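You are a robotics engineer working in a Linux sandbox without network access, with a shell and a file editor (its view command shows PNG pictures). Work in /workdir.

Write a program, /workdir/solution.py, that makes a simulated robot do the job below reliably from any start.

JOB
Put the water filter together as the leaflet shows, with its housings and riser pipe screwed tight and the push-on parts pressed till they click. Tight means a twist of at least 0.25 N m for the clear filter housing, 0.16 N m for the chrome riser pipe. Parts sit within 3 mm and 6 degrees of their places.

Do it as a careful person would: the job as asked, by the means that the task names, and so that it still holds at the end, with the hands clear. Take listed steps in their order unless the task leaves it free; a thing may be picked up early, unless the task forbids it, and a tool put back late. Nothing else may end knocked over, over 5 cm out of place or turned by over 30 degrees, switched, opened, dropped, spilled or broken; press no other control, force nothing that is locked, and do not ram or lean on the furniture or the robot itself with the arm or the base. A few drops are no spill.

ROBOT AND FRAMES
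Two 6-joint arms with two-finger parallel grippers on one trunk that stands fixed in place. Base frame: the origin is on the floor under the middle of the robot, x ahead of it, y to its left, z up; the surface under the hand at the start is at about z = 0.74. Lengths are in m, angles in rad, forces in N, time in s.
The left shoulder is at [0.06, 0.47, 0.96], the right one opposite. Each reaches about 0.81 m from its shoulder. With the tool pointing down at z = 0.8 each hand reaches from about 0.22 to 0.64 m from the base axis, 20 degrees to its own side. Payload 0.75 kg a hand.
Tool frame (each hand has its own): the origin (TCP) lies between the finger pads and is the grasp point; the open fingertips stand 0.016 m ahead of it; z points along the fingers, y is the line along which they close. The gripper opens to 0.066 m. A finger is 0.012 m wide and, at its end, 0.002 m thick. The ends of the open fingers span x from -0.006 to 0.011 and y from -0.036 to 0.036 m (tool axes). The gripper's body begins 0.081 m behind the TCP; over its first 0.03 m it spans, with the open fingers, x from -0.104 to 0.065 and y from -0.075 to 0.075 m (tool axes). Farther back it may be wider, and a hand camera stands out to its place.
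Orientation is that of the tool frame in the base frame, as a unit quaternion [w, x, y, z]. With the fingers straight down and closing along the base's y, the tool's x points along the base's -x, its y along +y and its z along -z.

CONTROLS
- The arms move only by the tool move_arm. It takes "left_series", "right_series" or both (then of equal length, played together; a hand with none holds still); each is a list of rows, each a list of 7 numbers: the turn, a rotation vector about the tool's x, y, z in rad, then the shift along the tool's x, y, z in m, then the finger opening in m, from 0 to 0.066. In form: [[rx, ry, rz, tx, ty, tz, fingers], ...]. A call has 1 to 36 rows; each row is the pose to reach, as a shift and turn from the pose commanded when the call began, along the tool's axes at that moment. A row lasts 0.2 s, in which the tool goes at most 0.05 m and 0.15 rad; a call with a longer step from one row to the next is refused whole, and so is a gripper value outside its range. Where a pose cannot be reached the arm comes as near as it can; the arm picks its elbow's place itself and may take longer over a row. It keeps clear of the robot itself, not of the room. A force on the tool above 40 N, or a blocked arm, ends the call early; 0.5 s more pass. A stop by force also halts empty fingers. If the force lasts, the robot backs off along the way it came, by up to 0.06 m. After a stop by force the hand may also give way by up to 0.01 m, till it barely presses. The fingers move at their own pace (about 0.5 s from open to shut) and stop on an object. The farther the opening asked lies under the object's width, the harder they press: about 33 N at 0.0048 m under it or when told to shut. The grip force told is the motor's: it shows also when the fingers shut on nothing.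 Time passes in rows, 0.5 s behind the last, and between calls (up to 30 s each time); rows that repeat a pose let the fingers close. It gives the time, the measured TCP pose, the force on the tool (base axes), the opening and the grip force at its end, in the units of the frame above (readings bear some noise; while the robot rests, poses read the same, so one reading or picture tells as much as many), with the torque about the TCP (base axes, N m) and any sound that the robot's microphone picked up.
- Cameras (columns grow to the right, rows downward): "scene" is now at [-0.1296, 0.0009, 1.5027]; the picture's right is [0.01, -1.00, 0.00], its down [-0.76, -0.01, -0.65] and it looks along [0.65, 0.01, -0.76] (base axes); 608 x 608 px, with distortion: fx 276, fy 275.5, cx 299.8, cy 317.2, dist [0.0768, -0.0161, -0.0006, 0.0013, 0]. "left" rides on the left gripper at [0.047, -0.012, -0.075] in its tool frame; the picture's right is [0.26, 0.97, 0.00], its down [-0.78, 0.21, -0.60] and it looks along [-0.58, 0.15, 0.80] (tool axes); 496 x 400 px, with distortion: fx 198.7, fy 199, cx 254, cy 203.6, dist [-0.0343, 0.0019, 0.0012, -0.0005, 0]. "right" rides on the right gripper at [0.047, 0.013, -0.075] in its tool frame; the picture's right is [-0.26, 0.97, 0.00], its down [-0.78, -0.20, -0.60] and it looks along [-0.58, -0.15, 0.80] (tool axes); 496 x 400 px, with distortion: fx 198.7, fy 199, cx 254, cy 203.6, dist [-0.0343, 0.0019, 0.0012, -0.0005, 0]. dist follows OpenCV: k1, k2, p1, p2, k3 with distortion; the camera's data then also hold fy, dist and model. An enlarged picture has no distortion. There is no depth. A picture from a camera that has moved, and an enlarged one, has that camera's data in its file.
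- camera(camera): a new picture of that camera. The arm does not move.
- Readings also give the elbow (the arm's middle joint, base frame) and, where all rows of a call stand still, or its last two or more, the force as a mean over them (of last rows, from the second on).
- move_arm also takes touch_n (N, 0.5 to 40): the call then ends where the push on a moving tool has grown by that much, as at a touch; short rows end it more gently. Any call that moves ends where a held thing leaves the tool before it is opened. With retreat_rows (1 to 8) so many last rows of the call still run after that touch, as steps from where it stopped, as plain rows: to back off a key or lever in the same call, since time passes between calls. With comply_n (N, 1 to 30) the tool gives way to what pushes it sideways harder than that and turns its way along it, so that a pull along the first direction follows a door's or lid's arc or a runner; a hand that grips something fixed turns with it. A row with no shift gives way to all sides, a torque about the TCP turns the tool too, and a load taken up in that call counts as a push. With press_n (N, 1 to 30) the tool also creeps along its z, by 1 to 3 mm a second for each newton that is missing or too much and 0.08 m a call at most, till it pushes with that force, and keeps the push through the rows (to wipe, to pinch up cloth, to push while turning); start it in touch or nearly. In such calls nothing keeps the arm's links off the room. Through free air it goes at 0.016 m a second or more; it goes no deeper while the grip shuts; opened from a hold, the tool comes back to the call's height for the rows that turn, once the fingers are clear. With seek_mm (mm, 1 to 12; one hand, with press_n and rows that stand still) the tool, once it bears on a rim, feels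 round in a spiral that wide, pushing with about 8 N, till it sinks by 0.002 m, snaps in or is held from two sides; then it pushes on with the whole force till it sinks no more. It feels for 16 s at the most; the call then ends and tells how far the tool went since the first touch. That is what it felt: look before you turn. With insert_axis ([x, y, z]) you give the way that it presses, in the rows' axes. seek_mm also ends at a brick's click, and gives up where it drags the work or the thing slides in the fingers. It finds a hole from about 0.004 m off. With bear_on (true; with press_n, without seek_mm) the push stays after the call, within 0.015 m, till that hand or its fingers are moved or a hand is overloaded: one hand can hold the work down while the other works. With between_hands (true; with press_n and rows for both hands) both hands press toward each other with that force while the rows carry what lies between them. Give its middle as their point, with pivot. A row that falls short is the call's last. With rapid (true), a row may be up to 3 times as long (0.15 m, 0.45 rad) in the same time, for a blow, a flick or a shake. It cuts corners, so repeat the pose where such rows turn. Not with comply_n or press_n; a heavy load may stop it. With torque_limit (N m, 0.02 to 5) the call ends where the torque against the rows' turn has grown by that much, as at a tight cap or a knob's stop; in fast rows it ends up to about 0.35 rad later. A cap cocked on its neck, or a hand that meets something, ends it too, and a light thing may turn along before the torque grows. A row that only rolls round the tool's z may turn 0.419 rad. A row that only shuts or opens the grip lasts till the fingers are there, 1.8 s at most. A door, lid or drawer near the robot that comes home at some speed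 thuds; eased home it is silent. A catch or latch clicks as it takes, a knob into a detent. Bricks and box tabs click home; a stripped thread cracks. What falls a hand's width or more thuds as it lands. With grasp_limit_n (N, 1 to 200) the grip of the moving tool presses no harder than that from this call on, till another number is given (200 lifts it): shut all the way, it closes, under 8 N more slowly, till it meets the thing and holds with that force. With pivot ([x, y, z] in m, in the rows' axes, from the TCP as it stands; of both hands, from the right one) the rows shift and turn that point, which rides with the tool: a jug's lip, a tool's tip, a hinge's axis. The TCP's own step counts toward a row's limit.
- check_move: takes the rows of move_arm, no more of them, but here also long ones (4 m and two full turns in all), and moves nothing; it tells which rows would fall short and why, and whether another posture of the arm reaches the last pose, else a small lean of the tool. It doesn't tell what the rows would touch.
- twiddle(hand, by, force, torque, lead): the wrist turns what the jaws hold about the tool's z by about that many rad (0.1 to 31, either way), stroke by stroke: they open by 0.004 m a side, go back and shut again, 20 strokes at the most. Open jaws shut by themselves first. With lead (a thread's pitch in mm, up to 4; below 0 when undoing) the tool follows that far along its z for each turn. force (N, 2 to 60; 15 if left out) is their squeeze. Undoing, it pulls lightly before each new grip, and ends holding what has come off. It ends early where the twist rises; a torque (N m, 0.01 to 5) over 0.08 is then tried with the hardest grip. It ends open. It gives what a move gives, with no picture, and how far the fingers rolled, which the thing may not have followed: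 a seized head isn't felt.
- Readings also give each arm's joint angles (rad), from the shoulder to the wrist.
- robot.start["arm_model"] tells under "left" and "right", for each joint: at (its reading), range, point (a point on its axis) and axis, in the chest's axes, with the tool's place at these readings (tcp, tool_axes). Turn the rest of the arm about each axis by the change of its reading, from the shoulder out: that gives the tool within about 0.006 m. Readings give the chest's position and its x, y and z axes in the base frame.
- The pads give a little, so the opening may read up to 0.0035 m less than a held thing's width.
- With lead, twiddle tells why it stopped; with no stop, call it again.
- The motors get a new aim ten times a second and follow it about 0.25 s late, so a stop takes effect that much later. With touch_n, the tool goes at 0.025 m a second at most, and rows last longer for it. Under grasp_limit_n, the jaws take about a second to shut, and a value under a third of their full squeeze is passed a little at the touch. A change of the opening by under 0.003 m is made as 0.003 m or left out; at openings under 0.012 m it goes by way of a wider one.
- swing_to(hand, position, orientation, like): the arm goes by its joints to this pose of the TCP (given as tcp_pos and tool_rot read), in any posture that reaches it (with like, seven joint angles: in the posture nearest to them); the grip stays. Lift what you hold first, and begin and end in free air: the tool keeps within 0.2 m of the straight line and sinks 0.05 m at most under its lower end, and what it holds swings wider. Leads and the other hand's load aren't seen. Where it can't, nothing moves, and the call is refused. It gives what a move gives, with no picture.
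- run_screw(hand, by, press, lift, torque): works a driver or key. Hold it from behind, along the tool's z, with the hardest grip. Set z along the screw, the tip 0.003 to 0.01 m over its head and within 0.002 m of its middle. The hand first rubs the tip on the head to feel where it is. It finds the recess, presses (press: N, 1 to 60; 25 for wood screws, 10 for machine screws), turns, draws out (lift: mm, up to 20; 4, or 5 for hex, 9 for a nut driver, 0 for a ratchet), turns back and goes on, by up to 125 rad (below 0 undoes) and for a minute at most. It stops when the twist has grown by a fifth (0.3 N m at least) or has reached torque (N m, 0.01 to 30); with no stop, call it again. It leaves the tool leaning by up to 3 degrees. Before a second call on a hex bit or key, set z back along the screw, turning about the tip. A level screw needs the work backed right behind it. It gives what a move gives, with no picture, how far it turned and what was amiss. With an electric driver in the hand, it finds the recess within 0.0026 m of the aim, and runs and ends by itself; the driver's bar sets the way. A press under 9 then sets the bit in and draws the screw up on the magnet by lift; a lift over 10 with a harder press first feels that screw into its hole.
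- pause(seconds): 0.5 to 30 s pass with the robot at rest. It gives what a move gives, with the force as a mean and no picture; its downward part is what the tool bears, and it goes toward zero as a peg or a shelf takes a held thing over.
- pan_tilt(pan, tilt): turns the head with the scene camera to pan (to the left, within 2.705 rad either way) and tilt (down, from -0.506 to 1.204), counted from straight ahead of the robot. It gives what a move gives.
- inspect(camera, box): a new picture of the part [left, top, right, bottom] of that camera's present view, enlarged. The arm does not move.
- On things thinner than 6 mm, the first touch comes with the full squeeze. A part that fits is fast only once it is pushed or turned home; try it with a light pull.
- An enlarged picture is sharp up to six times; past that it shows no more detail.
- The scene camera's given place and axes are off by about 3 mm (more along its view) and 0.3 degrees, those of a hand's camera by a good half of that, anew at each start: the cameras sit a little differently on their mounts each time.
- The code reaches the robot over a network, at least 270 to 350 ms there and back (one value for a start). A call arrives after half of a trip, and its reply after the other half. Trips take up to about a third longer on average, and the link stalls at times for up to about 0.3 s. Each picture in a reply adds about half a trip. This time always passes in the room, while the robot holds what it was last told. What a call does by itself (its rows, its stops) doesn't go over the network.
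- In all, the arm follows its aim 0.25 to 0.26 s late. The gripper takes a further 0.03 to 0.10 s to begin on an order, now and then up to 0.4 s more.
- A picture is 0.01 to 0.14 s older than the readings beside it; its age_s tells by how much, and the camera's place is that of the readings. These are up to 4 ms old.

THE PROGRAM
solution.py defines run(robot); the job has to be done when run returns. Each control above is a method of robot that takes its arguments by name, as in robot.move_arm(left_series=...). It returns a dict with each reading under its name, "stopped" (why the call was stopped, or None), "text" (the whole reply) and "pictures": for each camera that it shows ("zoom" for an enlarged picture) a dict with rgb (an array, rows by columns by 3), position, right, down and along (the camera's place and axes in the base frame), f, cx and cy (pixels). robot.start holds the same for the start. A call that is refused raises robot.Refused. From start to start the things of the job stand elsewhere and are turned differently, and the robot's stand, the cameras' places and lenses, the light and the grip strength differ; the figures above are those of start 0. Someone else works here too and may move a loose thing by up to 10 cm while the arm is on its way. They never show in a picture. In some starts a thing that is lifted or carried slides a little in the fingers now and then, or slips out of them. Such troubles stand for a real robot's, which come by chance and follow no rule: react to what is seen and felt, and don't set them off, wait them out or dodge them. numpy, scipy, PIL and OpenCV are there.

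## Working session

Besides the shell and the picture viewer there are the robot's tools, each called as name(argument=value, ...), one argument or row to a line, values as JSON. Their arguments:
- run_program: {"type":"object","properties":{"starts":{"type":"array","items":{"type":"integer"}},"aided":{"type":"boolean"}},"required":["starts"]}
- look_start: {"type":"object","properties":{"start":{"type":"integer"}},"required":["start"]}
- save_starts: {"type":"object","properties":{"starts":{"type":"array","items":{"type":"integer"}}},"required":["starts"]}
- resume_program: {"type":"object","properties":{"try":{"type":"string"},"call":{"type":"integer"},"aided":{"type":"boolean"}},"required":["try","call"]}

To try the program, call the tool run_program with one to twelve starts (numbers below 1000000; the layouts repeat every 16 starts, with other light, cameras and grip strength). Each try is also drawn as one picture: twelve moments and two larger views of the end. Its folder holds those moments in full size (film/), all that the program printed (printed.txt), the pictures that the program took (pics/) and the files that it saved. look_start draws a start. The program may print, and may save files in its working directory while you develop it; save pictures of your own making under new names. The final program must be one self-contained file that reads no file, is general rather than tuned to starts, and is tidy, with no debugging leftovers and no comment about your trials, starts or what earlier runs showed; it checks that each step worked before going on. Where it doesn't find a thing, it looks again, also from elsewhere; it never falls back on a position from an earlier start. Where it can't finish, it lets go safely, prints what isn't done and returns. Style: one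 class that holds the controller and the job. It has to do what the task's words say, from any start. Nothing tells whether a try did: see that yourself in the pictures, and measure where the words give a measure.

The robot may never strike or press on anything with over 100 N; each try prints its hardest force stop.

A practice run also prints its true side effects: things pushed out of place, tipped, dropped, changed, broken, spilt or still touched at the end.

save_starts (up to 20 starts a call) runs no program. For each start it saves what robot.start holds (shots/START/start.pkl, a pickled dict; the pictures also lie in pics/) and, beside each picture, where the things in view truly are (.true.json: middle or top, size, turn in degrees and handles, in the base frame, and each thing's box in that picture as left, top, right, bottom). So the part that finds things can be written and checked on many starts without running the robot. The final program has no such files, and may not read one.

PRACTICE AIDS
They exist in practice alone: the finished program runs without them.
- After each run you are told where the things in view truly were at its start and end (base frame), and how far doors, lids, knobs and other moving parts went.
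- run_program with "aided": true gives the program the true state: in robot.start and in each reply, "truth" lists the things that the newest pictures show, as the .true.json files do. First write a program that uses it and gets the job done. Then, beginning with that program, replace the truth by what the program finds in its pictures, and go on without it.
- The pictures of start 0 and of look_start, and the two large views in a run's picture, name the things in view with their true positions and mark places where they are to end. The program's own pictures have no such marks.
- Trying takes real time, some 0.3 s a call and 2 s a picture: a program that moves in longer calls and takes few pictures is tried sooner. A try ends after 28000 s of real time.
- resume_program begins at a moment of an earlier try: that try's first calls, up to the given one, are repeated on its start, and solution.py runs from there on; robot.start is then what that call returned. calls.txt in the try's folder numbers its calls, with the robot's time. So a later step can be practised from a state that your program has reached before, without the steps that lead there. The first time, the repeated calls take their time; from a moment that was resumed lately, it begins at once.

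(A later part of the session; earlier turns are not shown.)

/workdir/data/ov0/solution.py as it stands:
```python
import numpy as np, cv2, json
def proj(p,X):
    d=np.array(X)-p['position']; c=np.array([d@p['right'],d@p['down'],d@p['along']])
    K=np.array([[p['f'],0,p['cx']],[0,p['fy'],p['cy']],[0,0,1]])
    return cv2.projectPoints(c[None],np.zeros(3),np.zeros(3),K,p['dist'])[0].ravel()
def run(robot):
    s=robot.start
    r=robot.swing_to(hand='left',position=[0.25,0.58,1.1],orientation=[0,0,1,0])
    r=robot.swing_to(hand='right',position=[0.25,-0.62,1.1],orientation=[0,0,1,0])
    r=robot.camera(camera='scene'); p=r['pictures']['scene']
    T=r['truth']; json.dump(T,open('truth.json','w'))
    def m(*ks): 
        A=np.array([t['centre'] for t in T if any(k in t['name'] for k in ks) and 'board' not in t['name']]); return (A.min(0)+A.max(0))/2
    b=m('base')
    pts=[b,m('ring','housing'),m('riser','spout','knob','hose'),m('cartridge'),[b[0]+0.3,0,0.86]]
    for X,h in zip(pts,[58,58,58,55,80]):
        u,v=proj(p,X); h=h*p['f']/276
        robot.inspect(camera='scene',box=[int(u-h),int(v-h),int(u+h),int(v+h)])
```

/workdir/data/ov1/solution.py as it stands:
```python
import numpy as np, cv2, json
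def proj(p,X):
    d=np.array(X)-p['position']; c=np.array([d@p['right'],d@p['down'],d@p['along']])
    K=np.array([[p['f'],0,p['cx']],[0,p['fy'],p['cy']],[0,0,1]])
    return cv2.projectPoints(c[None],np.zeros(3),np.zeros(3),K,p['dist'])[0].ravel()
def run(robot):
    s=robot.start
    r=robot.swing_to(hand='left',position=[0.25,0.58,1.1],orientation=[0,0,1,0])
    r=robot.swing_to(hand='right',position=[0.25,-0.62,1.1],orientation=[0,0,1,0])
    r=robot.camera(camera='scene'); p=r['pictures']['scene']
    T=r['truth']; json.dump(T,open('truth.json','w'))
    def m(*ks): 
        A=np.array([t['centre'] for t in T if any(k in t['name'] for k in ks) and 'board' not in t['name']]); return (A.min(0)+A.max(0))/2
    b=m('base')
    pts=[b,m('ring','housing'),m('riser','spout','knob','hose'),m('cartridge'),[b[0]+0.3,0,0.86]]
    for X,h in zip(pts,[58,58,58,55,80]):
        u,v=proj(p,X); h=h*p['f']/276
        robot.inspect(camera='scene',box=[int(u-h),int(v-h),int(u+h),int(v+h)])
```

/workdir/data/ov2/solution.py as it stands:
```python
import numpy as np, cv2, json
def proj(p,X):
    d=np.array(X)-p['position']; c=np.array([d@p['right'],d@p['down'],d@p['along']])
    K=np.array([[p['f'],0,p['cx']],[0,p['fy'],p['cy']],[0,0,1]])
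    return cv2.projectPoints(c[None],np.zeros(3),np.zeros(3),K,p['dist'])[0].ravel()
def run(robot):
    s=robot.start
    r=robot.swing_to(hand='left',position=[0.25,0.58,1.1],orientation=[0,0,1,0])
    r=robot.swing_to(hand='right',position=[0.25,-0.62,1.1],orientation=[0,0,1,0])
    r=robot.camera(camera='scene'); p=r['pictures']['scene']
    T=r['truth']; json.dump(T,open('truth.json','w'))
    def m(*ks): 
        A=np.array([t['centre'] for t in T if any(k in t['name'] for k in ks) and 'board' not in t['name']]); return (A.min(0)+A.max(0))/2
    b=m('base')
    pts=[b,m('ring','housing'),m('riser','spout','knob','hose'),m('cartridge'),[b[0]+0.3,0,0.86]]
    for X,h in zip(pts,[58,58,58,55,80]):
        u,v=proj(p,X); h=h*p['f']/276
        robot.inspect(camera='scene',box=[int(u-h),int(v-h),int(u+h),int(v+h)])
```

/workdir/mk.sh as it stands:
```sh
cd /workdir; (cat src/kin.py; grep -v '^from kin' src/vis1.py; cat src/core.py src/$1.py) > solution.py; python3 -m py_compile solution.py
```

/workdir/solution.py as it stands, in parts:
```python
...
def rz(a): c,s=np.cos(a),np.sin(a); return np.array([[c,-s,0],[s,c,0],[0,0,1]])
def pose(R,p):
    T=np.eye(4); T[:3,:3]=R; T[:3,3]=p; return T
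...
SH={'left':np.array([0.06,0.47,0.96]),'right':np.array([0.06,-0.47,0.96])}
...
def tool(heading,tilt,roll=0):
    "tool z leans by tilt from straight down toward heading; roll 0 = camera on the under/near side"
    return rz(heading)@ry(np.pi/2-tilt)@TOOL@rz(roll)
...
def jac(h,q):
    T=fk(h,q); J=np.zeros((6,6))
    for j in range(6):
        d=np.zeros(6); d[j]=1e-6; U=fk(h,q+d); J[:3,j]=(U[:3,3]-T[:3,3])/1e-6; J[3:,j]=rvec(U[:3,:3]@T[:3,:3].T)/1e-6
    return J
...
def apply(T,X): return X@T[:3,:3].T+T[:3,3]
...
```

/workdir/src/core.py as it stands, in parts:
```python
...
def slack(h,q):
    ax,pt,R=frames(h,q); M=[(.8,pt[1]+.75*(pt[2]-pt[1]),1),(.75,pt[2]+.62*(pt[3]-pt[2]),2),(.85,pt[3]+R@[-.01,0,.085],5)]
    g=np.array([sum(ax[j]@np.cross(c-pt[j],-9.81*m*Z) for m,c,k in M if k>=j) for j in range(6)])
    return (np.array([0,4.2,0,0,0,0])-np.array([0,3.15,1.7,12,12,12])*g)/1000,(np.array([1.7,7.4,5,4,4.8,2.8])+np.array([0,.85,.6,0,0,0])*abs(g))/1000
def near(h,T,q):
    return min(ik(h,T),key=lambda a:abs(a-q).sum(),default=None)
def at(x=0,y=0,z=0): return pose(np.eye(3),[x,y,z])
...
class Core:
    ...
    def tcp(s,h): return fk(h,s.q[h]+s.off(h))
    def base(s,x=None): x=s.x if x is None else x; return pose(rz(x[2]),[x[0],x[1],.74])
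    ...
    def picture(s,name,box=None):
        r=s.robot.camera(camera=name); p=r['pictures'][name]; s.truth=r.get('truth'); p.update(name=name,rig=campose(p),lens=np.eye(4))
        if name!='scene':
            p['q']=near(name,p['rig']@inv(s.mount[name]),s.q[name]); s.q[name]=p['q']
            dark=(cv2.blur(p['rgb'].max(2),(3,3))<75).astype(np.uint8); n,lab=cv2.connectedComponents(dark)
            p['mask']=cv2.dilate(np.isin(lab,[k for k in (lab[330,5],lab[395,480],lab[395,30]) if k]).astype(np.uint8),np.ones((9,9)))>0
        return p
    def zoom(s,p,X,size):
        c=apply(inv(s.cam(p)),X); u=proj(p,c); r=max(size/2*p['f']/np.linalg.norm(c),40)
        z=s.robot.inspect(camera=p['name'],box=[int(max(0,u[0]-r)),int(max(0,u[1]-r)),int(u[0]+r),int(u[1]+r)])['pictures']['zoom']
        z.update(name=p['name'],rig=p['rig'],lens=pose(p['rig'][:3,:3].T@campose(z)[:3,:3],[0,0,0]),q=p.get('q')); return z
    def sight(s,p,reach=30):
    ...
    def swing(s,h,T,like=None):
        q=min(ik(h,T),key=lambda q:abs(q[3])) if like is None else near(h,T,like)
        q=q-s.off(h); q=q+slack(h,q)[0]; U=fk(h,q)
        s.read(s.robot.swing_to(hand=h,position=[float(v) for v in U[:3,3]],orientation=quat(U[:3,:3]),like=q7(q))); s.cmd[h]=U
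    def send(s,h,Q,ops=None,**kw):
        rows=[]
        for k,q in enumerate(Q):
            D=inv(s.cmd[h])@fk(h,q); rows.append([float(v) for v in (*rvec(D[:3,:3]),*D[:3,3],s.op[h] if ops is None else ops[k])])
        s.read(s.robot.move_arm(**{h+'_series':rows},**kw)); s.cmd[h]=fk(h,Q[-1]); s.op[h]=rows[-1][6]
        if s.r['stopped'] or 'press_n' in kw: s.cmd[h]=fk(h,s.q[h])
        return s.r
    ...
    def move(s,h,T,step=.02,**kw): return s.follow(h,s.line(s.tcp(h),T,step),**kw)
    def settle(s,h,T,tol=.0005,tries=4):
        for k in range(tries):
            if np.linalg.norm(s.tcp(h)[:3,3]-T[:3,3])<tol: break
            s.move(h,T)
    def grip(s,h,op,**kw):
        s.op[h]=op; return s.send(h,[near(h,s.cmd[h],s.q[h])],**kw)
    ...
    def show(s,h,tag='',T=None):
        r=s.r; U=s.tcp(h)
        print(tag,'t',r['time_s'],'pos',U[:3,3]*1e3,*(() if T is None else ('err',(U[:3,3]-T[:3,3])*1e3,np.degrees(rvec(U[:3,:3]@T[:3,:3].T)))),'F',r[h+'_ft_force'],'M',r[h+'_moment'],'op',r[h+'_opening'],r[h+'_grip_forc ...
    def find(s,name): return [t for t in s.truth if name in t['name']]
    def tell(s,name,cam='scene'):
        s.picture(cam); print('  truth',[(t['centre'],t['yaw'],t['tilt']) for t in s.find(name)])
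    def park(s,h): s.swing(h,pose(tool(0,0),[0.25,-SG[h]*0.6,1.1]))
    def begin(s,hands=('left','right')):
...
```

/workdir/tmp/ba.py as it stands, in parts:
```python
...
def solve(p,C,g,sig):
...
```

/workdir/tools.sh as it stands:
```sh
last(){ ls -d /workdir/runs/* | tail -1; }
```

```bash
cd /workdir; . tools.sh; cut -c1-230 $(last)/printed.txt | sed 's/stops so far[^|]*//' | head -78
```

```text
sight scene 0.64 264 chi 1.5 e [-3.5 -7.7 -7.9  5.8  2.1 -4. ] base [431.5  73.9] -167.50
sight left 0.61 204 chi 0.8 e [-7.9 -6.9  0.6 -1.5 -0.9 -3.6] base [429.8  75.5] -167.47
sight left 0.64 192 chi 1.2 e [ 0.4  1.2  0.5  1.1  1.4 -0.1] base [429.8  75. ] -167.49
sight left 0.60 210 chi 1.1 e [ 0.7  0.6  3.4 -0.4 -0.4 -0.2] base [429.8  74.7] -167.49
sight left 0.62 237 chi 3.1 e [-6.2 -1.4  2.   1.5 -3.6 -2.7] base [430.   74.6] -167.50
left cal [-6.6  2.   3.3  1.3 25.5 -0.9 -1.  -0.1  0.3 -1.2  0.4  1.5] sd [4.9 4.1 5.1 4.  2.4 6.  2.  2.5 2.8 0.6 0.7 1.3]
[ 0.7  0.7  1.2  0.1  1.1 -0.5] [-0.6 -0.8  1.2] [ 0.5 -0.   1. ] [-0.5 -0.2 -0.8] [-0.  -0.3  1.3] [ 0.3 -0.8  0.1] [-0.6  0.1  0.1] [-1.2  0.8  2.3 -1.2 -1.8  2. ]
[ 0.4  0.3  1.9 -0.1  0.5  0.2] [-0.1  0.8 -0.9] [ 0.5 -0.7 -0.2] [0.9 1.2 0.2] [-1.1  1.1 -1.1] [ 0.2 -1.2 -0.3] [-0.1 -0.3  0.5] [-0.   0.2 -0.2 -1.8  2.8  5.6]
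[ 0.5  0.2  1.9 -0.1  0.8  0.4] [-0.1  1.1 -0.6] [1.4 0.5 0.2] [-1.  -0.4  0. ] [-0.1 -0.7 -0.6] [0.4 2.1 0. ] [-0.5 -0.4 -0.2] [ 0.7 -1.6  0.9  0.9 -0.5  0.9]
[ 0.6  0.5  1.4  0.1  0.8 -0.3] [-0.3 -0.4  1.9] [0.7 0.9 0.8] [-0.2 -0.1 -1.4] [ 0.  -0.3  0.2] [ 0.6 -0.  -1. ] [-0.2  0.2  1.9] [ 1.2  0.8 -0.5  0.6  1.6  1.2]
[ 1.1  0.3  1.8 -0.2  0.6  0.3] [-1.  -0.2 -0.5] [-0.7  0.4 -1. ] [ 1.3 -0.3  0.2] [-1.2 -0.6 -0.7] [ 0.7 -0.6  1.2] [-0.5 -0.9  0. ] [-1.  -1.2  1.4  2.2  1.4 -3. ]
[ 0.9  0.4  1.7 -0.6  0.6  1. ] [ 0.5  0.8 -0.1] [-0.5  0.8 -1. ] [0.8 0.8 0.4] [0.4 0.3 0.8] [ 0.4 -1.6  0.8] [-0.9  0.1 -0.4] [ 0.1 -0.4  0.8  2.2  1.7 -0.4]
[ 0.6  0.4  1.7 -0.1  0.7  0.3] [-0.4 -0.4 -0. ] [-0.3  0.1 -0.9] [-1.2 -0.9 -0.6] [0.1 0.5 0.2] [-0.1 -0.5  0. ] [ 0.6 -0.1  0.6] [-0.1 -0.4 -0.1 -2.3  2.8  3.2]
hover t 95.3 pos [398.6  38.4 799.8] err [ 1.  -1.1  1.8] [-0.1 -0.2 -0. ] F [0.6, -1.1, -5.3] M [-0.06, 0.01, 0.0] op 0.0 24.3 
sight left 0.59 142 chi 2.3 e [ 1.7 -0.2 -2.   0.3 -0.1 -0.4] base [430.2  75.5] -167.51
d3 t 97.4 pos [397.9  39.6 791.1] err [0.4 0.1 3.1] [-0.2  0.  -0.1] F [-2.4, 2.7, 2.3] M [-0.15, -0.05, -0.02] op 0.0 24.3 
     c-q [ 1.7 17.   4.2 -2.8 -0.7  1.8] tau*10 [ 1.6 -8.2  3.4  0.8  5.3 -0.2]
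d0 t 98.8 pos [397.3  40.5 787.6] err [-0.2  1.1 -0.4] [ 0.1  0.2 -0.1] F [-4.0, 4.6, 3.1] M [0.05, 0.08, 0.03] op 0.0 23.8 
     c-q [ 1.7 15.7  5.3 -2.4 -6.8  7.4] tau*10 [ 1.6 -5.9 11.6  1.  12.5  0.3]
d-3 t 100.3 pos [397.3  40.5 784.8] err [-0.2  1.1 -3.2] [ 0.1  0.2 -0.1] F [-3.8, 4.0, 4.8] M [0.15, 0.18, 0.02] op 0.0 24.4 
     c-q [ 1.7 15.5  6.4 -2.4 -8.6  7.4] tau*10 [  2.9 -14.8   6.3   1.5  12.5   0.2]
d-10 t 101.7 pos [397.8  39.6 784.6] err [ 0.2  0.1 -3.4] [-0.1  0.1 -0.1] F [-3.5, 3.6, 13.7] M [0.41, 0.3, 0.0] op 0.0 23.9 
     c-q [  1.3  27.1   8.1  -2.5 -16.6   1.6] tau*10 [  3.1 -62.2 -18.2   0.9  12.8  -0. ]
sight left 0.60 104 chi 0.5 e [ 0.9 -0.4  0.2 -0.1 -0.   0.1] base [430.1  75.6] -167.51
     doff [ 0.1 -0.4  0.5 -0.4 -0.3  0.5]
d-20 t 103.8 pos [399.5  37.7 784.6] err [ 1.9 -1.8 -3.4] [-0.7 -0.4 -0.1] F [-7.5, 8.6, 22.9] M [0.56, 0.4, 0.01] op 0.0 23.9 
     c-q [  1.5  44.5  10.   -2.5 -23.3   7.3] tau*10 [   3.6 -100.9  -22.8    1.    25.2    0.1]
d-30 t 105.2 pos [401.2  35.5 784.5] err [ 3.6 -3.9 -3.5] [-1.3 -0.9 -0.1] F [-11.1, 13.9, 32.4] M [0.71, 0.51, -0.02] op 0.0 23.8 
     c-q [  1.5  62.2  11.   -2.4 -28.8   7.7] tau*10 [   1.8 -141.7  -28.6    0.1   37.1   -0.2]
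sight left 0.57 96 chi 4.3 e [ 1.1 -1.  -0.1 -0.1  0.3  0.6] base [429.8  75.1] -167.49
     doff [ 1.1  0.2 -0.2 -0.9  0.   1.9]
d-40 t 107.3 pos [403.   28.  785.1] err [  5.5 -11.4  -2.9] [-2.5 -1.8  0.4] F [2.5, -2.7, 2.0] M [-0.06, 0.03, 0.01] op 0.0099 0.1 | stopped in row 3 (left hand): the force on the tool passed
     c-q [ -4.7  75.8   7.1   3.4 -25.3  -7.9] tau*10 [ -2.1 -17.9 -18.1  -0.   -8.1   0.2]
  truth [([0.436, 0.074, 0.764], -168.0, 0)]
hover t 113.1 pos [391.4  46.7 794.4] err [-0.3 -0.2  0.1] [-0.1  0.3  0.3] F [0.5, -0.7, 3.8] M [0.18, 0.18, 0.05] op 0.0 0.1 
sight left 0.45 160 chi 7.0 e [12.1 -3.3  2.8  0.2  0.1 -0.3] base [431.   75.6] -167.55
d3 t 115.3 pos [392.   46.3 788.2] err [ 0.3 -0.7  3.9] [-0.2 -0.   0.2] F [-4.8, 6.6, 3.3] M [0.2, 0.12, -0.08] op 0.0 0.1 
     c-q [ -0.6  14.8  -5.4 -49.4  -4.3  47.1] tau*10 [-0.4 -2.  22.6 -0.8 10.  -0.8]
d0 t 116.8 pos [393.3  44.6 788.2] err [ 1.6 -2.3  3.9] [-0.5 -0.3  0.2] F [-6.0, 7.2, 6.4] M [0.22, 0.17, -0.08] op 0.0 0.1 
     c-q [ -1.   18.   -0.9 -70.9  -5.5  67.6] tau*10 [  2.8 -16.5  17.5  -0.6   8.1  -0.6]
d-3 t 118.2 pos [393.9  43.5 788.2] err [ 2.3 -3.5  3.9] [-0.8 -0.5  0.2] F [-5.0, 6.3, 9.2] M [0.23, 0.15, -0.09] op 0.0 0.0 
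     c-q [ -1.5  22.9  -0.4 -66.   -4.1  62.4] tau*10 [  1.6 -34.2   3.2  -0.8   2.1  -0.8]
d-10 t 119.6 pos [396.2  40.6 787.8] err [ 4.5 -6.4  3.6] [-1.5 -1.1  0.2] F [-5.9, 9.4, 15.8] M [0.32, 0.2, -0.07] op 0.0 0.1 
     c-q [ -1.9  32.2   3.3 -59.3  -0.3  55.2] tau*10 [ -5.1 -64.8  -6.4  -0.6  -2.2  -0.8]
sight left 0.44 45 chi 19.9 e [ 5.4 -4.2  1.2 -0.8 -0.8 -0. ] base [431.2  75.8] -167.56
     doff [-0.9 -3.   3.3  2.6 -1.6 -2.4]
d-20 t 121.7 pos [398.6  37.6 787.7] err [ 6.9 -9.3  3.4] [-2.5 -1.9  0.3] F [-8.7, 10.9, 23.6] M [0.31, 0.29, 0.0] op 0.0 0.0 
     c-q [ -2.1  49.3   2.3 -47.6   6.3  43. ] tau*10 [   1.4 -103.3  -21.3    0.2   -9.3    0.3]
d-30 t 123.1 pos [402.2  32.9 787.3] err [ 10.5 -14.    3.1] [-3.9 -2.7  0.3] F [-11.8, 13.7, 30.7] M [0.31, 0.31, 0.06] op 0.0 0.1 
     c-q [-0.7 61.3  7.3  2.5 16.5 -3.3] tau*10 [   5.1 -137.5  -30.6    0.6  -15.3    0.8]
sight left 0.44 108 chi 16.8 e [12.3 -3.   5.6 -1.   0.1 -0.1] base [431.1  75.7] -167.56
     doff [-0.6 -1.9  2.3  2.3 -1.2 -2. ]
d-40 t 125.0 pos [406.5  28.1 787.7] err [ 14.9 -18.8   3.5] [-4.9 -3.9  0.1] F [5.1, -5.4, -2.3] M [-0.17, -0.18, -0.02] op 0.0 0.1 | stopped in row 3 (left hand): the force on the tool passed
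     c-q [-0.5 74.1 14.4 -9.  23.6 14.1] tau*10 [ -4.1  -1.8 -21.9  -0.2  -8.9  -0.4]
  truth [([0.436, 0.074, 0.764], -168.0, 0)]
hover t 135.7 pos [389.   36.6 796.3] err [-0.  -2.3  1.1] [-0.3  0.  -0.2] F [-2.4, 4.8, 2.6] M [0.26, -0.07, 0.15] op 0.0 0.0 
sight left 0.54 85 chi 10.0 e [-2.4 -6.9 -6.1 -0.4  0.1 -0.6] base [431.4  75. ] -167.56
d3 t 137.7 pos [390.2  35.6 791.1] err [ 1.2 -3.2  5.9] [-0.6 -0.4 -0.1] F [-1.2, 3.6, 3.0] M [-0.17, 0.11, -0.05] op 0.0 0.0 
     c-q [-1.2 15.9 -1.   2.7 -1.3 -4.1] tau*10 [ -5.9 -11.    3.2   0.5   5.2   0.6]
d0 t 139.2 pos [390.6  36.2 788.7] err [ 1.6 -2.7  3.5] [-0.4 -0.6 -0. ] F [-1.8, 2.7, 4.2] M [0.13, 0.04, 0.14] op 0.0 0.6 
     c-q [-1.4 16.5 -0.8  5.4 -5.5 -4.7] tau*10 [ -2.3 -16.    0.2  -0.2   7.    0.4]
d-3 t 140.6 pos [390.9  35.9 788.7] err [ 1.9 -3.   3.5] [-0.4 -0.8 -0.2] F [-4.4, 6.8, 8.4] M [0.19, 0.05, 0.17] op 0.0002 0.7 
     c-q [-2.2 22.  -1.1  7.2 -9.3 -1.2] tau*10 [ -4.5 -30.    5.3   0.   15.4   0.3]
d-10 t 142.0 pos [391.6  34.2 788.5] err [ 2.6 -4.7  3.3] [-0.4 -1.4 -0.4] F [-6.6, 10.2, 14.8] M [0.3, 0.1, 0.19] op 0.0007 2.3 
     c-q [ -5.2  32.6   0.9  12.9 -17.9   0.6] tau*10 [ -6.  -56.8   1.4  -2.   23.   -0.2]
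sight left 0.50 81 chi 6.2 e [ 1.8 -5.5 -3.9 -0.1  0.4 -0.2] base [431.7  75. ] -167.57
     doff [-0.5  0.6 -0.9  1.   0.6 -1.2]
d-20 t 144.1 pos [393.9  30.5 788.4] err [ 4.9 -8.4  3.2] [-1.1 -1.9 -0.9] F [-9.4, 12.7, 23.3] M [0.44, -0.04, 0.15] op 0.0011 3.2 
     c-q [ -3.9  49.5   4.1  11.7 -17.   14.3] tau*10 [ -1.2 -97.5 -11.9  -7.1  28.3  -1.4]
d-30 t 145.5 pos [395.8  26.8 788.2] err [  6.8 -12.1   3. ] [-1.7 -2.4 -1.1] F [-11.0, 16.9, 30.1] M [0.46, 0.08, 0.26] op 0.0013 4.8 
     c-q [ -4.2  64.9   9.8   8.5 -21.6  23.2] tau*10 [  -8.9 -127.7  -17.1   -8.7   36.7   -0.6]
sight left 0.51 75 chi 7.1 e [ 8.4 -3.9  5.2 -0.5  0.  -0.5] base [431.7  74.9] -167.57
     doff [-0.4  0.2 -0.8  0.6  0.7 -0.8]
d-40 t 147.3 pos [397.8  24.7 788.8] err [  8.8 -14.2   3.6] [-2.  -2.9 -1.4] F [-0.4, 0.5, 2.1] M [-0.1, -0.08, -0.16] op 0.0 0.2 | stopped in row 2 (left hand): the force on the tool passed i
     c-q [ -3.9  84.7   9.2   7.4 -28.1  36.5] tau*10 [  1.7 -11.8  -5.5  -2.4  -0.6  -0.7]
  truth [([0.436, 0.074, 0.764], -168.0, 0)]
```

```bash
cd /workdir
cat > src/exp8.py <<'EOF'
def run(robot):
    s=Core(robot); s.begin(('left',)); h='left'
    B=s.base(); P=apply(B,np.array([.078,0,.048])); hd=np.arctan2(*(P-SH[h])[1::-1]); T=pose(tool(hd,.1),P)
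    s.swing(h,at(z=.06)@T); s.move(h,at(z=.02)@T); s.settle(h,at(z=.02)@T); s.move(h,T); s.grip(h,0); s.show(h,'grip',T)
    def go(U,tag):
        s.move(h,U,step=.008,learn=False); s.show(h,tag,U); q=s.q[h]; qc=near(h,s.cmd[h],q)
        print('     c-q',(qc-q-slack(h,q)[0])*1e3,'tau*10',jac(h,q).T@np.r_[s.r[h+'_ft_force'],s.r[h+'_moment']]*10); s.tell('base')
    for k in range(1,5): go(at(0,-.02*k,0)@T,'y')
    T=at(0,-.08,0)@T
    for k in range(1,3): go(at(-.015*k,0,0)@T,'x')
    T=at(-.03,0,0)@T
    for k in range(1,4): go(pose(rz(.15*k)@T[:3,:3],T[:3,3]),'turn')
    s.move(h,s.tcp(h),op=.066,hold=2); s.move(h,at(z=.08)@s.tcp(h)); s.tell('base')
    # push the green board by its rails' middle
    P=np.array([.32,.33,.748+.016]); T=pose(tool(0,0.1),P); s.swing(h,at(z=.06)@T); s.move(h,at(z=.01)@T,op=0); s.move(h,at(z=-.012)@T,learn=False); s.show(h,'board')
    s.send(h,[near(h,at(-.005*k,0,0)@s.cmd[h],s.q[h]) for k in range(1,9)]); s.show(h,'board'); s.move(h,at(z=.08)@s.tcp(h),learn=False); s.park(h); s.tell('board')
EOF
bash mk.sh exp8
```

```text
(no output)
```

run_program(
  starts=[0],
  aided=true,
)

```text
start 0: the program ran to its end; ended at 67 s after 46 calls; force stops 1, the hardest at 40 N; side effects: none; picture: runs/013_start0/film.png
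truly, at the start (base frame, m): white filter base middle [0.436, 0.074, 0.764], turned -168.0 degrees; red seal ring middle [0.362, 0.417, 0.757], turned 101.0 degrees; white sediment cartridge middle [0.511, -0.276, 0.788], turned 48.0 degrees; red seal ring middle [0.377, 0.34, 0.757], turned 101.0 degrees; black carbon cartridge middle [0.573, -0.324, 0.788], turned 89.0 degrees; red seal ring middle [0.391, 0.264, 0.757], turned 101.0 degrees; green mineral cartridge middle [0.632, -0.122, 0.78], turned 44.0 degrees; clear filter housing middle [0.457, 0.421, 0.774], turned -16.0 degrees; clear filter housing middle [0.505, 0.364, 0.793], turned 101.0 degrees; clear filter housing middle [0.481, 0.295, 0.774], turned 90.0 degrees; chrome riser pipe middle [0.441, -0.253, 0.759], turned -98.0 degrees; chrome swivel spout middle [0.387, -0.354, 0.757], turned -108.0 degrees; blue tap knob middle [0.47, -0.336, 0.756], turned 129.0 degrees; orange hose connector middle [0.49, -0.22, 0.757], turned 30.0 degrees; green housing board middle [0.446, 0.353, 0.747], turned -79.0 degrees; beige cartridge board middle [0.445, -0.275, 0.751], turned -90.0 degrees
truly, at the end (base frame, m): white filter base middle [0.437, 0.068, 0.764], turned -166.0 degrees; red seal ring middle [0.347, 0.416, 0.757], turned 100.0 degrees; white sediment cartridge middle [0.511, -0.276, 0.788], turned 48.0 degrees; red seal ring middle [0.36, 0.34, 0.757], turned 100.0 degrees; black carbon cartridge middle [0.573, -0.324, 0.788], turned 89.0 degrees; red seal ring middle [0.374, 0.263, 0.757], turned 100.0 degrees; green mineral cartridge middle [0.632, -0.122, 0.78], turned 44.0 degrees; clear filter housing middle [0.442, 0.419, 0.774], turned -17.0 degrees; clear filter housing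 middle [0.488, 0.362, 0.793], turned 100.0 degrees; clear filter housing middle [0.464, 0.293, 0.774], turned 89.0 degrees; chrome riser pipe middle [0.441, -0.253, 0.759], turned -98.0 degrees; chrome swivel spout middle [0.387, -0.354, 0.757], turned -108.0 degrees; blue tap knob middle [0.47, -0.336, 0.756], turned 129.0 degrees; orange hose connector middle [0.49, -0.22, 0.757], turned 30.0 degrees
easured one
     c-q [ 0.  24.5  6.2  0.1  2.2 -0. ] tau*10 [-3.4  7.6 14.  -0.   6.9  0.4]
  truth [([0.437, 0.068, 0.764], -166.0, 0)]
y t 38.5 pos [367.8  17.7 796.3] err [14.5 18.8  8.3] [-0.9 -0.9  1.6] F [-1.7, 2.0, -1.1] M [-0.14, -0.18, -0.02] op 0.0 23.6 stopped in row 1 (left hand): the held thing left the tool; the commanded pose is now the measured one
     c-q [-0.  24.7  6.2  0.1  2.3 -0. ] tau*10 [ 1.9  8.1  9.7 -0.2  3.3 -0.3]
  truth [([0.437, 0.068, 0.764], -166.0, 0)]
y t 41.0 pos [354.9 -25.5 801.3] err [ 1.6 -4.4 13.3] [-1.3 -0.8  0.3] F [-7.1, 11.8, 1.9] M [-0.25, -0.1, -0.01] op 0.0 23.5 
     c-q [ -0.3  41.7 -10.8   4.4  12.3  -4.3] tau*10 [ 1.   7.7 32.6  0.8 23.9 -0. ]
  truth [([0.437, 0.068, 0.764], -166.0, 0)]
x t 42.9 pos [342.4 -24.8 799. ] err [ 4.  -3.7 11. ] [-1.2 -0.8  0.1] F [8.4, -14.3, -3.2] M [0.22, 0.13, 0.0] op 0.0 23.8 
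     c-q [ 4.3  3.2 10.9 -2.6  0.4  3.8] tau*10 [ -1.9  -5.3 -38.6  -0.7 -29.2  -0. ]
  truth [([0.437, 0.068, 0.764], -166.0, 0)]
x t 44.8 pos [326.5 -25.5 798.6] err [ 3.1 -4.4 10.6] [-1.2 -0.9  0.1] F [7.6, -12.9, -4.3] M [0.09, 0.12, 0.03] op 0.0 23.2 
     c-q [ 1.6  3.3  9.8 -0.7  2.7  1. ] tau*10 [ -4.2   2.1 -32.6  -0.7 -26.8   0.4]
  truth [([0.437, 0.068, 0.764], -166.0, 0)]
turn t 46.5 pos [325.6 -21.5 796.5] err [ 2.3 -0.3  8.5] [-0.3 -0.4 -0. ] F [-5.7, 11.2, 1.3] M [-0.3, -0.03, 0.02] op 0.0 24.1 
     c-q [ 3.8 33.4  4.8 -1.2  0.8  5. ] tau*10 [-1.5 10.1 33.1  1.2 21.7  0.4]
  truth [([0.437, 0.068, 0.764], -166.0, 0)]
turn t 48.2 pos [327.7 -24.5 800.9] err [ 4.3 -3.4 12.9] [-1.  -0.9  0. ] F [-6.0, 11.1, 1.4] M [-0.23, -0.02, 0.0] op 0.0 23.4 
     c-q [ 3.8 36.1 -0.1  0.8  2.   3.8] tau*10 [ 0.5  9.6 32.9  1.7 22.4  0.2]
  truth [([0.437, 0.068, 0.764], -166.0, 0)]
turn t 49.9 pos [326.8 -22.6 799.3] err [ 3.4 -1.5 11.3] [-0.6 -0.7 -0. ] F [-5.2, 10.6, 1.3] M [-0.23, -0.02, 0.04] op 0.0 24.0 
     c-q [ 3.8 36.9  0.8  1.6  1.2  4.9] tau*10 [-2.6  9.2 30.8  1.2 21.   0.6]
  truth [([0.437, 0.068, 0.764], -166.0, 0)]
  truth [([0.437, 0.068, 0.764], -166.0, 0)]
board t 59.5 pos [318.9 331.5 762.6] F [-2.0, 2.1, 6.7] M [0.16, 0.19, -0.07] op 0.0011 3.4 stops so far: 1, the hardest at 40 N | stopped in row 2 (left hand): the force on the tool passed its limit at 40 N (the readings are from after the stop); the commanded pose is now the measured one
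board t 61.9 pos [287.7 331.2 763.7] F [10.6, -2.5, -0.3] M [0.15, 0.13, 0.12] op 0.0 0.1 stops so far: 1, the hardest at 40 N
  truth []
```

```bash
cd /workdir; . tools.sh; cut -c1-260 $(last)/printed.txt | sed -n 7,14p; ls $(last)/pics $(last)/film; cat $(last)/calls.txt | cut -c1-150 | sed -n 15,28p
```

```text
grip t 31.6 pos [353.5  59.5 787.7] err [ 0.2  0.6 -0.3] [ 0. -0.  0.] F [1.7, -2.7, 6.2] M [0.1, 0.45, -0.04] op 0.0414 33.0 
y t 33.1 pos [357.2  53.7 785.5] err [ 3.8 14.8 -2.5] [2.3 1.3 1.4] F [-14.2, 25.4, 13.0] M [-0.18, 0.59, -0.04] op 0.0416 33.0 
     c-q [ 22.5  17.3 -16.6   0.  -31.2  -1.6] tau*10 [-15.2 -15.6  69.2   0.2  57.4   0.1]
  truth [([0.436, 0.073, 0.764], -167.0, 0)]
y t 36.4 pos [371.1  25.1 791.4] err [17.8  6.2  3.4] [-0.3 -0.8  1.6] F [-2.0, 3.9, -0.4] M [-0.19, -0.04, 0.03] op 0.0 23.6 stopped in row 5 (left hand): the held thing left the tool; the commanded pose is now the measured one
     c-q [ 0.  24.5  6.2  0.1  2.2 -0. ] tau*10 [-3.4  7.6 14.  -0.   6.9  0.4]
  truth [([0.437, 0.068, 0.764], -166.0, 0)]
y t 38.5 pos [367.8  17.7 796.3] err [14.5 18.8  8.3] [-0.9 -0.9  1.6] F [-1.7, 2.0, -1.1] M [-0.14, -0.18, -0.02] op 0.0 23.6 stopped in row 1 (left hand): the held thing left the tool; the commanded pose is now the measured one
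/workdir/runs/013_start0/film:
00_0s.png
01_6s.png
02_19s.png
03_26s.png
04_33s.png
05_39s.png
06_43s.png
07_47s.png
08_50s.png
09_54s.png
10_66s.png
11_67s.png

/workdir/runs/013_start0/pics:
000_left.json
000_left.png
000_right.json
000_right.png
000_scene.json
000_scene.png
004_scene.json
004_scene.png
005_zoom.json
005_zoom.png
007_left.json
007_left.png
010_left.json
010_left.png
012_left.json
012_left.png
015_left.json
015_left.png
025_scene.json
025_scene.png
027_scene.json
027_scene.png
029_scene.json
029_scene.png
031_scene.json
031_scene.png
033_scene.json
033_scene.png
035_scene.json
035_scene.png
037_scene.json
037_scene.png
039_scene.json
039_scene.png
041_scene.json
041_scene.png
044_scene.json
044_scene.png
053_scene.json
053_scene.png
15 27.5 s move_arm
16 28.7 s move_arm
17 29.9 s move_arm
18 31.6 s move_arm
19 33.1 s move_arm
20 33.4 s camera
21 36.4 s move_arm
22 36.7 s camera
23 38.5 s move_arm
24 38.8 s camera
25 41.0 s move_arm
26 41.3 s camera
27 42.9 s move_arm
28 43.2 s camera
```

View /workdir/runs/013_start0/film.png

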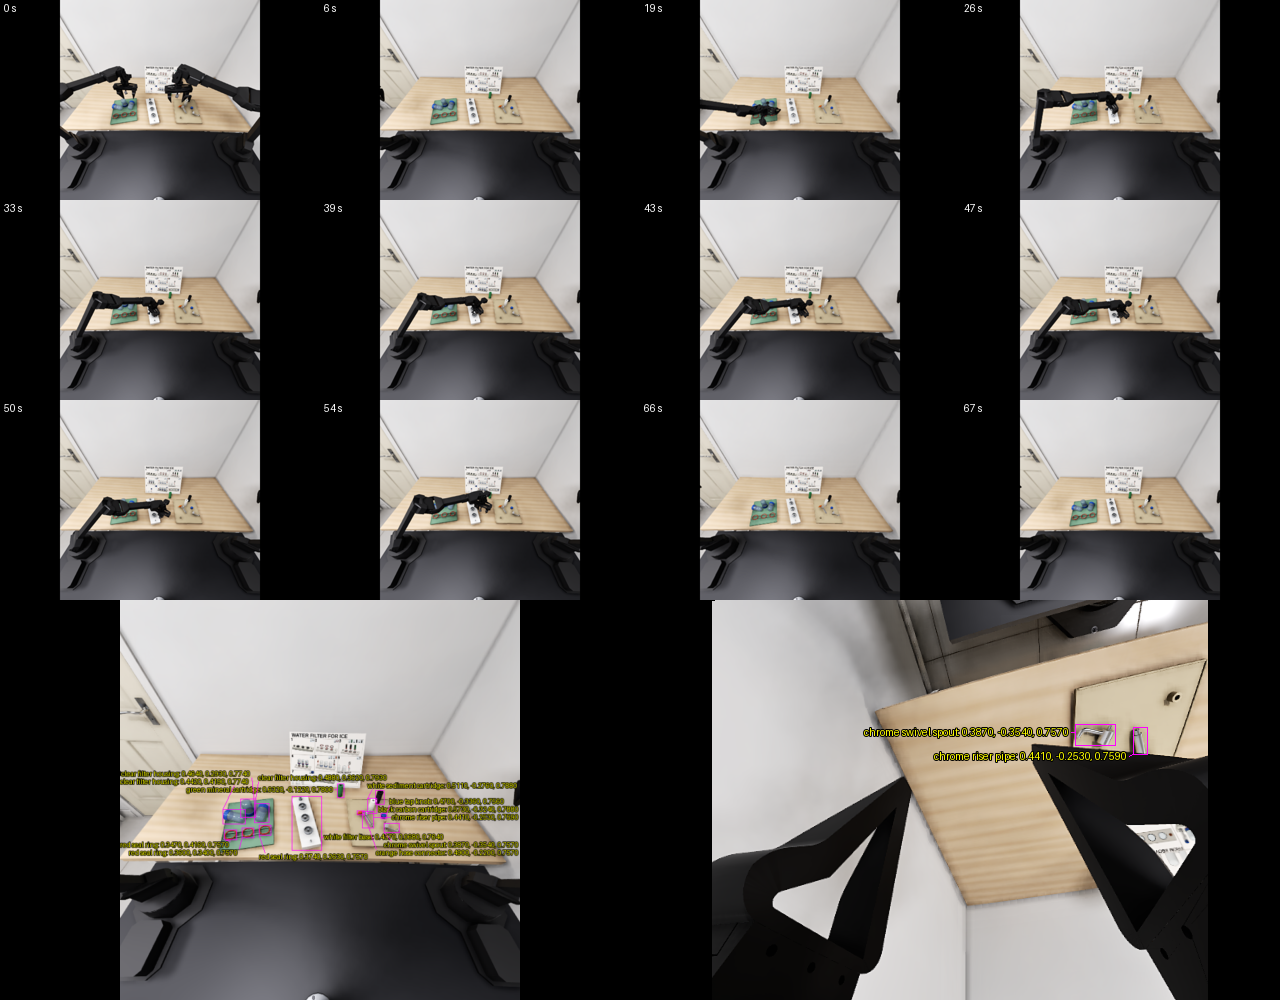

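```bash
cd /workdir
cat > src/exp9.py <<'EOF'
K=np.array([55,255,350,100,125,10])
def run(robot):
    s=Core(robot); s.begin(('left',)); h='left'
    def push(x,d,n):
        s.park(h); p=s.picture('scene'); t=s.find('base')[0]; s.x[:3]=[*t['centre'][:2],np.radians(t['yaw'])]; s.P[:3,:]=0; s.P[:,:3]=0; s.P[:3,:3]=np.eye(3)*.01**2; s.sight(s.zoom(p,s.base()[:3,3],.36))
        P=apply(s.base(),np.array([x,0,.049])); hd=np.arctan2(*(P-SH[h])[1::-1]); d=rz(hd)@d
        a=np.arctan2(d[1],d[0])+np.pi/2-hd; a=(a+np.pi/2)%np.pi-np.pi/2
        T=pose(tool(hd,.0,-a),P)
        s.swing(h,at(z=.05)@T); s.move(h,at(z=.02)@T,op=.066); s.settle(h,at(z=.02)@T,.001); s.move(h,T); s.grip(h,0); s.show(h,'grip',T); print(d,T[:3,1])
        q0=s.q[h].copy(); c,w=slack(h,q0); J=jac(h,q0); side=np.sign(np.linalg.solve(J,np.r_[d,0,0,0]))
        for f in range(3,n,3):
            q=s.q[h]; qc=q0+(q-q0)*0+slack(h,q)[0]+side*w+jac(h,q)[:3].T@(d*f)/K
            s.send(h,[near(h,s.cmd[h],q)*(1-k/3)+qc*k/3 for k in (1,2,3,3)]); s.show(h,'f%d'%f,T)
            print('     c-q',(qc-s.q[h]-c)*1e3,'tau*10',jac(h,q).T@np.r_[s.r[h+'_ft_force'],s.r[h+'_moment']]*10); s.tell('base')
            if s.r['stopped']: break
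        q=s.q[h]; s.send(h,[near(h,s.cmd[h],q)*(1-k/4)+(q+c)*k/4 for k in (1,2,3,4,4)]); s.grip(h,.066); s.move(h,at(z=.06)@s.tcp(h))
    push(.078,np.array([1.,0,0]),40)
    push(.078,np.array([0,-1.,0]),25)
EOF
bash mk.sh exp9
```

```text
(no output)
```

run_program(
  starts=[0],
  aided=true,
)

```text
start 0: the program ran to its end; ended at 94 s after 71 calls; force stops 0; side effects: none; picture: runs/014_start0/film.png
truly, at the start (base frame, m): white filter base middle [0.436, 0.074, 0.764], turned -168.0 degrees; red seal ring middle [0.362, 0.417, 0.757], turned 101.0 degrees; white sediment cartridge middle [0.511, -0.276, 0.788], turned 48.0 degrees; red seal ring middle [0.377, 0.34, 0.757], turned 101.0 degrees; black carbon cartridge middle [0.573, -0.324, 0.788], turned 89.0 degrees; red seal ring middle [0.391, 0.264, 0.757], turned 101.0 degrees; green mineral cartridge middle [0.632, -0.122, 0.78], turned 44.0 degrees; clear filter housing middle [0.457, 0.421, 0.774], turned -16.0 degrees; clear filter housing middle [0.505, 0.364, 0.793], turned 101.0 degrees; clear filter housing middle [0.481, 0.295, 0.774], turned 90.0 degrees; chrome riser pipe middle [0.441, -0.253, 0.759], turned -98.0 degrees; chrome swivel spout middle [0.387, -0.354, 0.757], turned -108.0 degrees; blue tap knob middle [0.47, -0.336, 0.756], turned 129.0 degrees; orange hose connector middle [0.49, -0.22, 0.757], turned 30.0 degrees; green housing board middle [0.446, 0.353, 0.747], turned -79.0 degrees; beige cartridge board middle [0.445, -0.275, 0.751], turned -90.0 degrees
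truly, at the end (base frame, m): white filter base middle [0.441, 0.063, 0.764], turned -163.0 degrees; red seal ring middle [0.362, 0.417, 0.757], turned 101.0 degrees; white sediment cartridge middle [0.511, -0.276, 0.788], turned 48.0 degrees; red seal ring middle [0.377, 0.34, 0.757], turned 101.0 degrees; black carbon cartridge middle [0.573, -0.324, 0.788], turned 89.0 degrees; red seal ring middle [0.391, 0.264, 0.757], turned 101.0 degrees; green mineral cartridge middle [0.632, -0.122, 0.78], turned 44.0 degrees; clear filter housing middle [0.457, 0.421, 0.774], turned -16.0 degrees; clear filter housing middle [0.505, 0.364, 0.793], turned 101.0 degrees; clear filter housing middle [0.481, 0.295, 0.774], turned 90.0 degrees; chrome riser pipe middle [0.441, -0.253, 0.759], turned -98.0 degrees; chrome swivel spout middle [0.387, -0.354, 0.757], turned -108.0 degrees; blue tap knob middle [0.47, -0.336, 0.756], turned 129.0 degrees; orange hose connector middle [0.49, -0.22, 0.757], turned 30.0 degrees; beige cartridge board middle [0.445, -0.275, 0.751], turned -90.0 degrees; green housing board middle [0.446, 0.353, 0.747], turned -79.0 degrees
[0.438, 0.068, 0.764], -165.0, 0)]
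f33 t 56.5 pos [357.7  45.  792.1] err [  4.3 -13.1   3.1] [-2.6 -1.5 -0.2] F [-7.7, 7.2, -12.0] M [0.32, 0.37, 0.07] op 0.0416 33.0 
     c-q [-11.9 -12.2 -19.2  -5.  -12.8  -9.7] tau*10 [10.9 84.7 73.5  5.  27.   0.8]
  truth [([0.44, 0.065, 0.764], -164.0, 0)]
f36 t 58.6 pos [358.5  43.9 792.3] err [  5.2 -14.2   3.3] [-2.9 -1.7 -0.4] F [-5.9, 4.9, -9.0] M [0.4, 0.44, 0.08] op 0.0416 33.5 
     c-q [-12.8 -14.7 -20.2  -5.5 -13.2  -4.8] tau*10 [10.1 65.4 56.4  4.9 22.   0.9]
  truth [([0.44, 0.064, 0.764], -164.0, 0)]
f39 t 60.7 pos [359.4  42.2 792.8] err [  6.  -16.    3.8] [-3.2 -2.1 -0.4] F [-4.8, 2.9, -10.4] M [0.42, 0.31, 0.03] op 0.0416 33.6 
     c-q [-14.5 -16.4 -21.9  -3.3 -10.8  -7.9] tau*10 [11.8 68.6 52.   4.  17.3  0.3]
  truth [([0.441, 0.063, 0.764], -163.0, 0)]
sight scene 0.64 264 chi 0.8 e [-3.   0.2  5.  -0.9  2.5 -5.7] base [434.8  64.1] -163.17
grip t 78.3 pos [360.9  41.7 788.4] err [ 0.7  0.2 -0.6] [ 0.   0.2 -0.1] F [1.0, -0.6, 6.2] M [0.52, -0.11, 0.01] op 0.0414 32.9 
[-0.8 -0.6  0. ] [0.8 0.6 0. ]
f3 t 79.9 pos [360.8  41.5 788.5] err [ 0.7  0.  -0.5] [ 0.1  0.1 -0.1] F [-4.5, 12.9, 1.7] M [-0.45, 0.06, 0.04] op 0.0414 33.1 
     c-q [29.7 14.6 -5.7  3.3  3.3  2.2] tau*10 [-19.7  10.   36.2  -3.5  22.9   0.5]
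  truth [([0.441, 0.063, 0.764], -163.0, 0)]
f6 t 82.0 pos [360.7  41.2 788.4] err [ 0.6 -0.2 -0.6] [ 0.3 -0.1 -0.1] F [4.9, 6.3, 3.9] M [0.01, 0.21, 0.03] op 0.0414 32.9 
     c-q [55.9 13.4 -3.6 15.1  1.6 -3.5] tau*10 [-40.7 -15.3  -1.3 -11.8   5.9   0.3]
  truth [([0.441, 0.063, 0.764], -163.0, 0)]
f9 t 84.2 pos [360.6  41.  788.6] err [ 0.4 -0.5 -0.4] [ 0.4 -0.1 -0.2] F [2.5, 15.4, 0.1] M [-0.44, -0.08, 0.07] op 0.0414 32.6 
     c-q [84.4 11.8 -0.1 20.3 -2.5 -3.3] tau*10 [-58.1  14.6  33.4 -16.9  18.5   0.8]
  truth [([0.441, 0.063, 0.764], -163.0, 0)]
f12 t 86.3 pos [360.4  40.5 788.4] err [ 0.3 -1.  -0.6] [ 0.5 -0.1 -0.2] F [12.6, 9.1, 2.9] M [-0.02, 0.38, 0.15] op 0.0414 33.0 
     c-q [112.3   9.7   3.4  26.2  -5.1  -4. ] tau*10 [-84.  -12.8  -4.7 -23.9   2.7   1.6]
  truth [([0.441, 0.063, 0.764], -163.0, 0)]
f15 t 88.5 pos [360.5  41.6 788.1] err [ 0.4  0.1 -0.9] [ 0.6 -0.1 -0.3] F [-6.4, 9.5, -2.8] M [-0.19, -0.31, -0.06] op 0.0414 32.7 stops so far: 1 | stopped in row 4 (left hand): the arm was blocked; the commanded pose is now the measured one
     c-q [141.8  11.2  -0.7  34.4  -3.7  -3.1] tau*10 [-0.1 31.  42.6 -1.6 19.7 -0.6]
  truth [([0.441, 0.063, 0.764], -163.0, 0)]
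```

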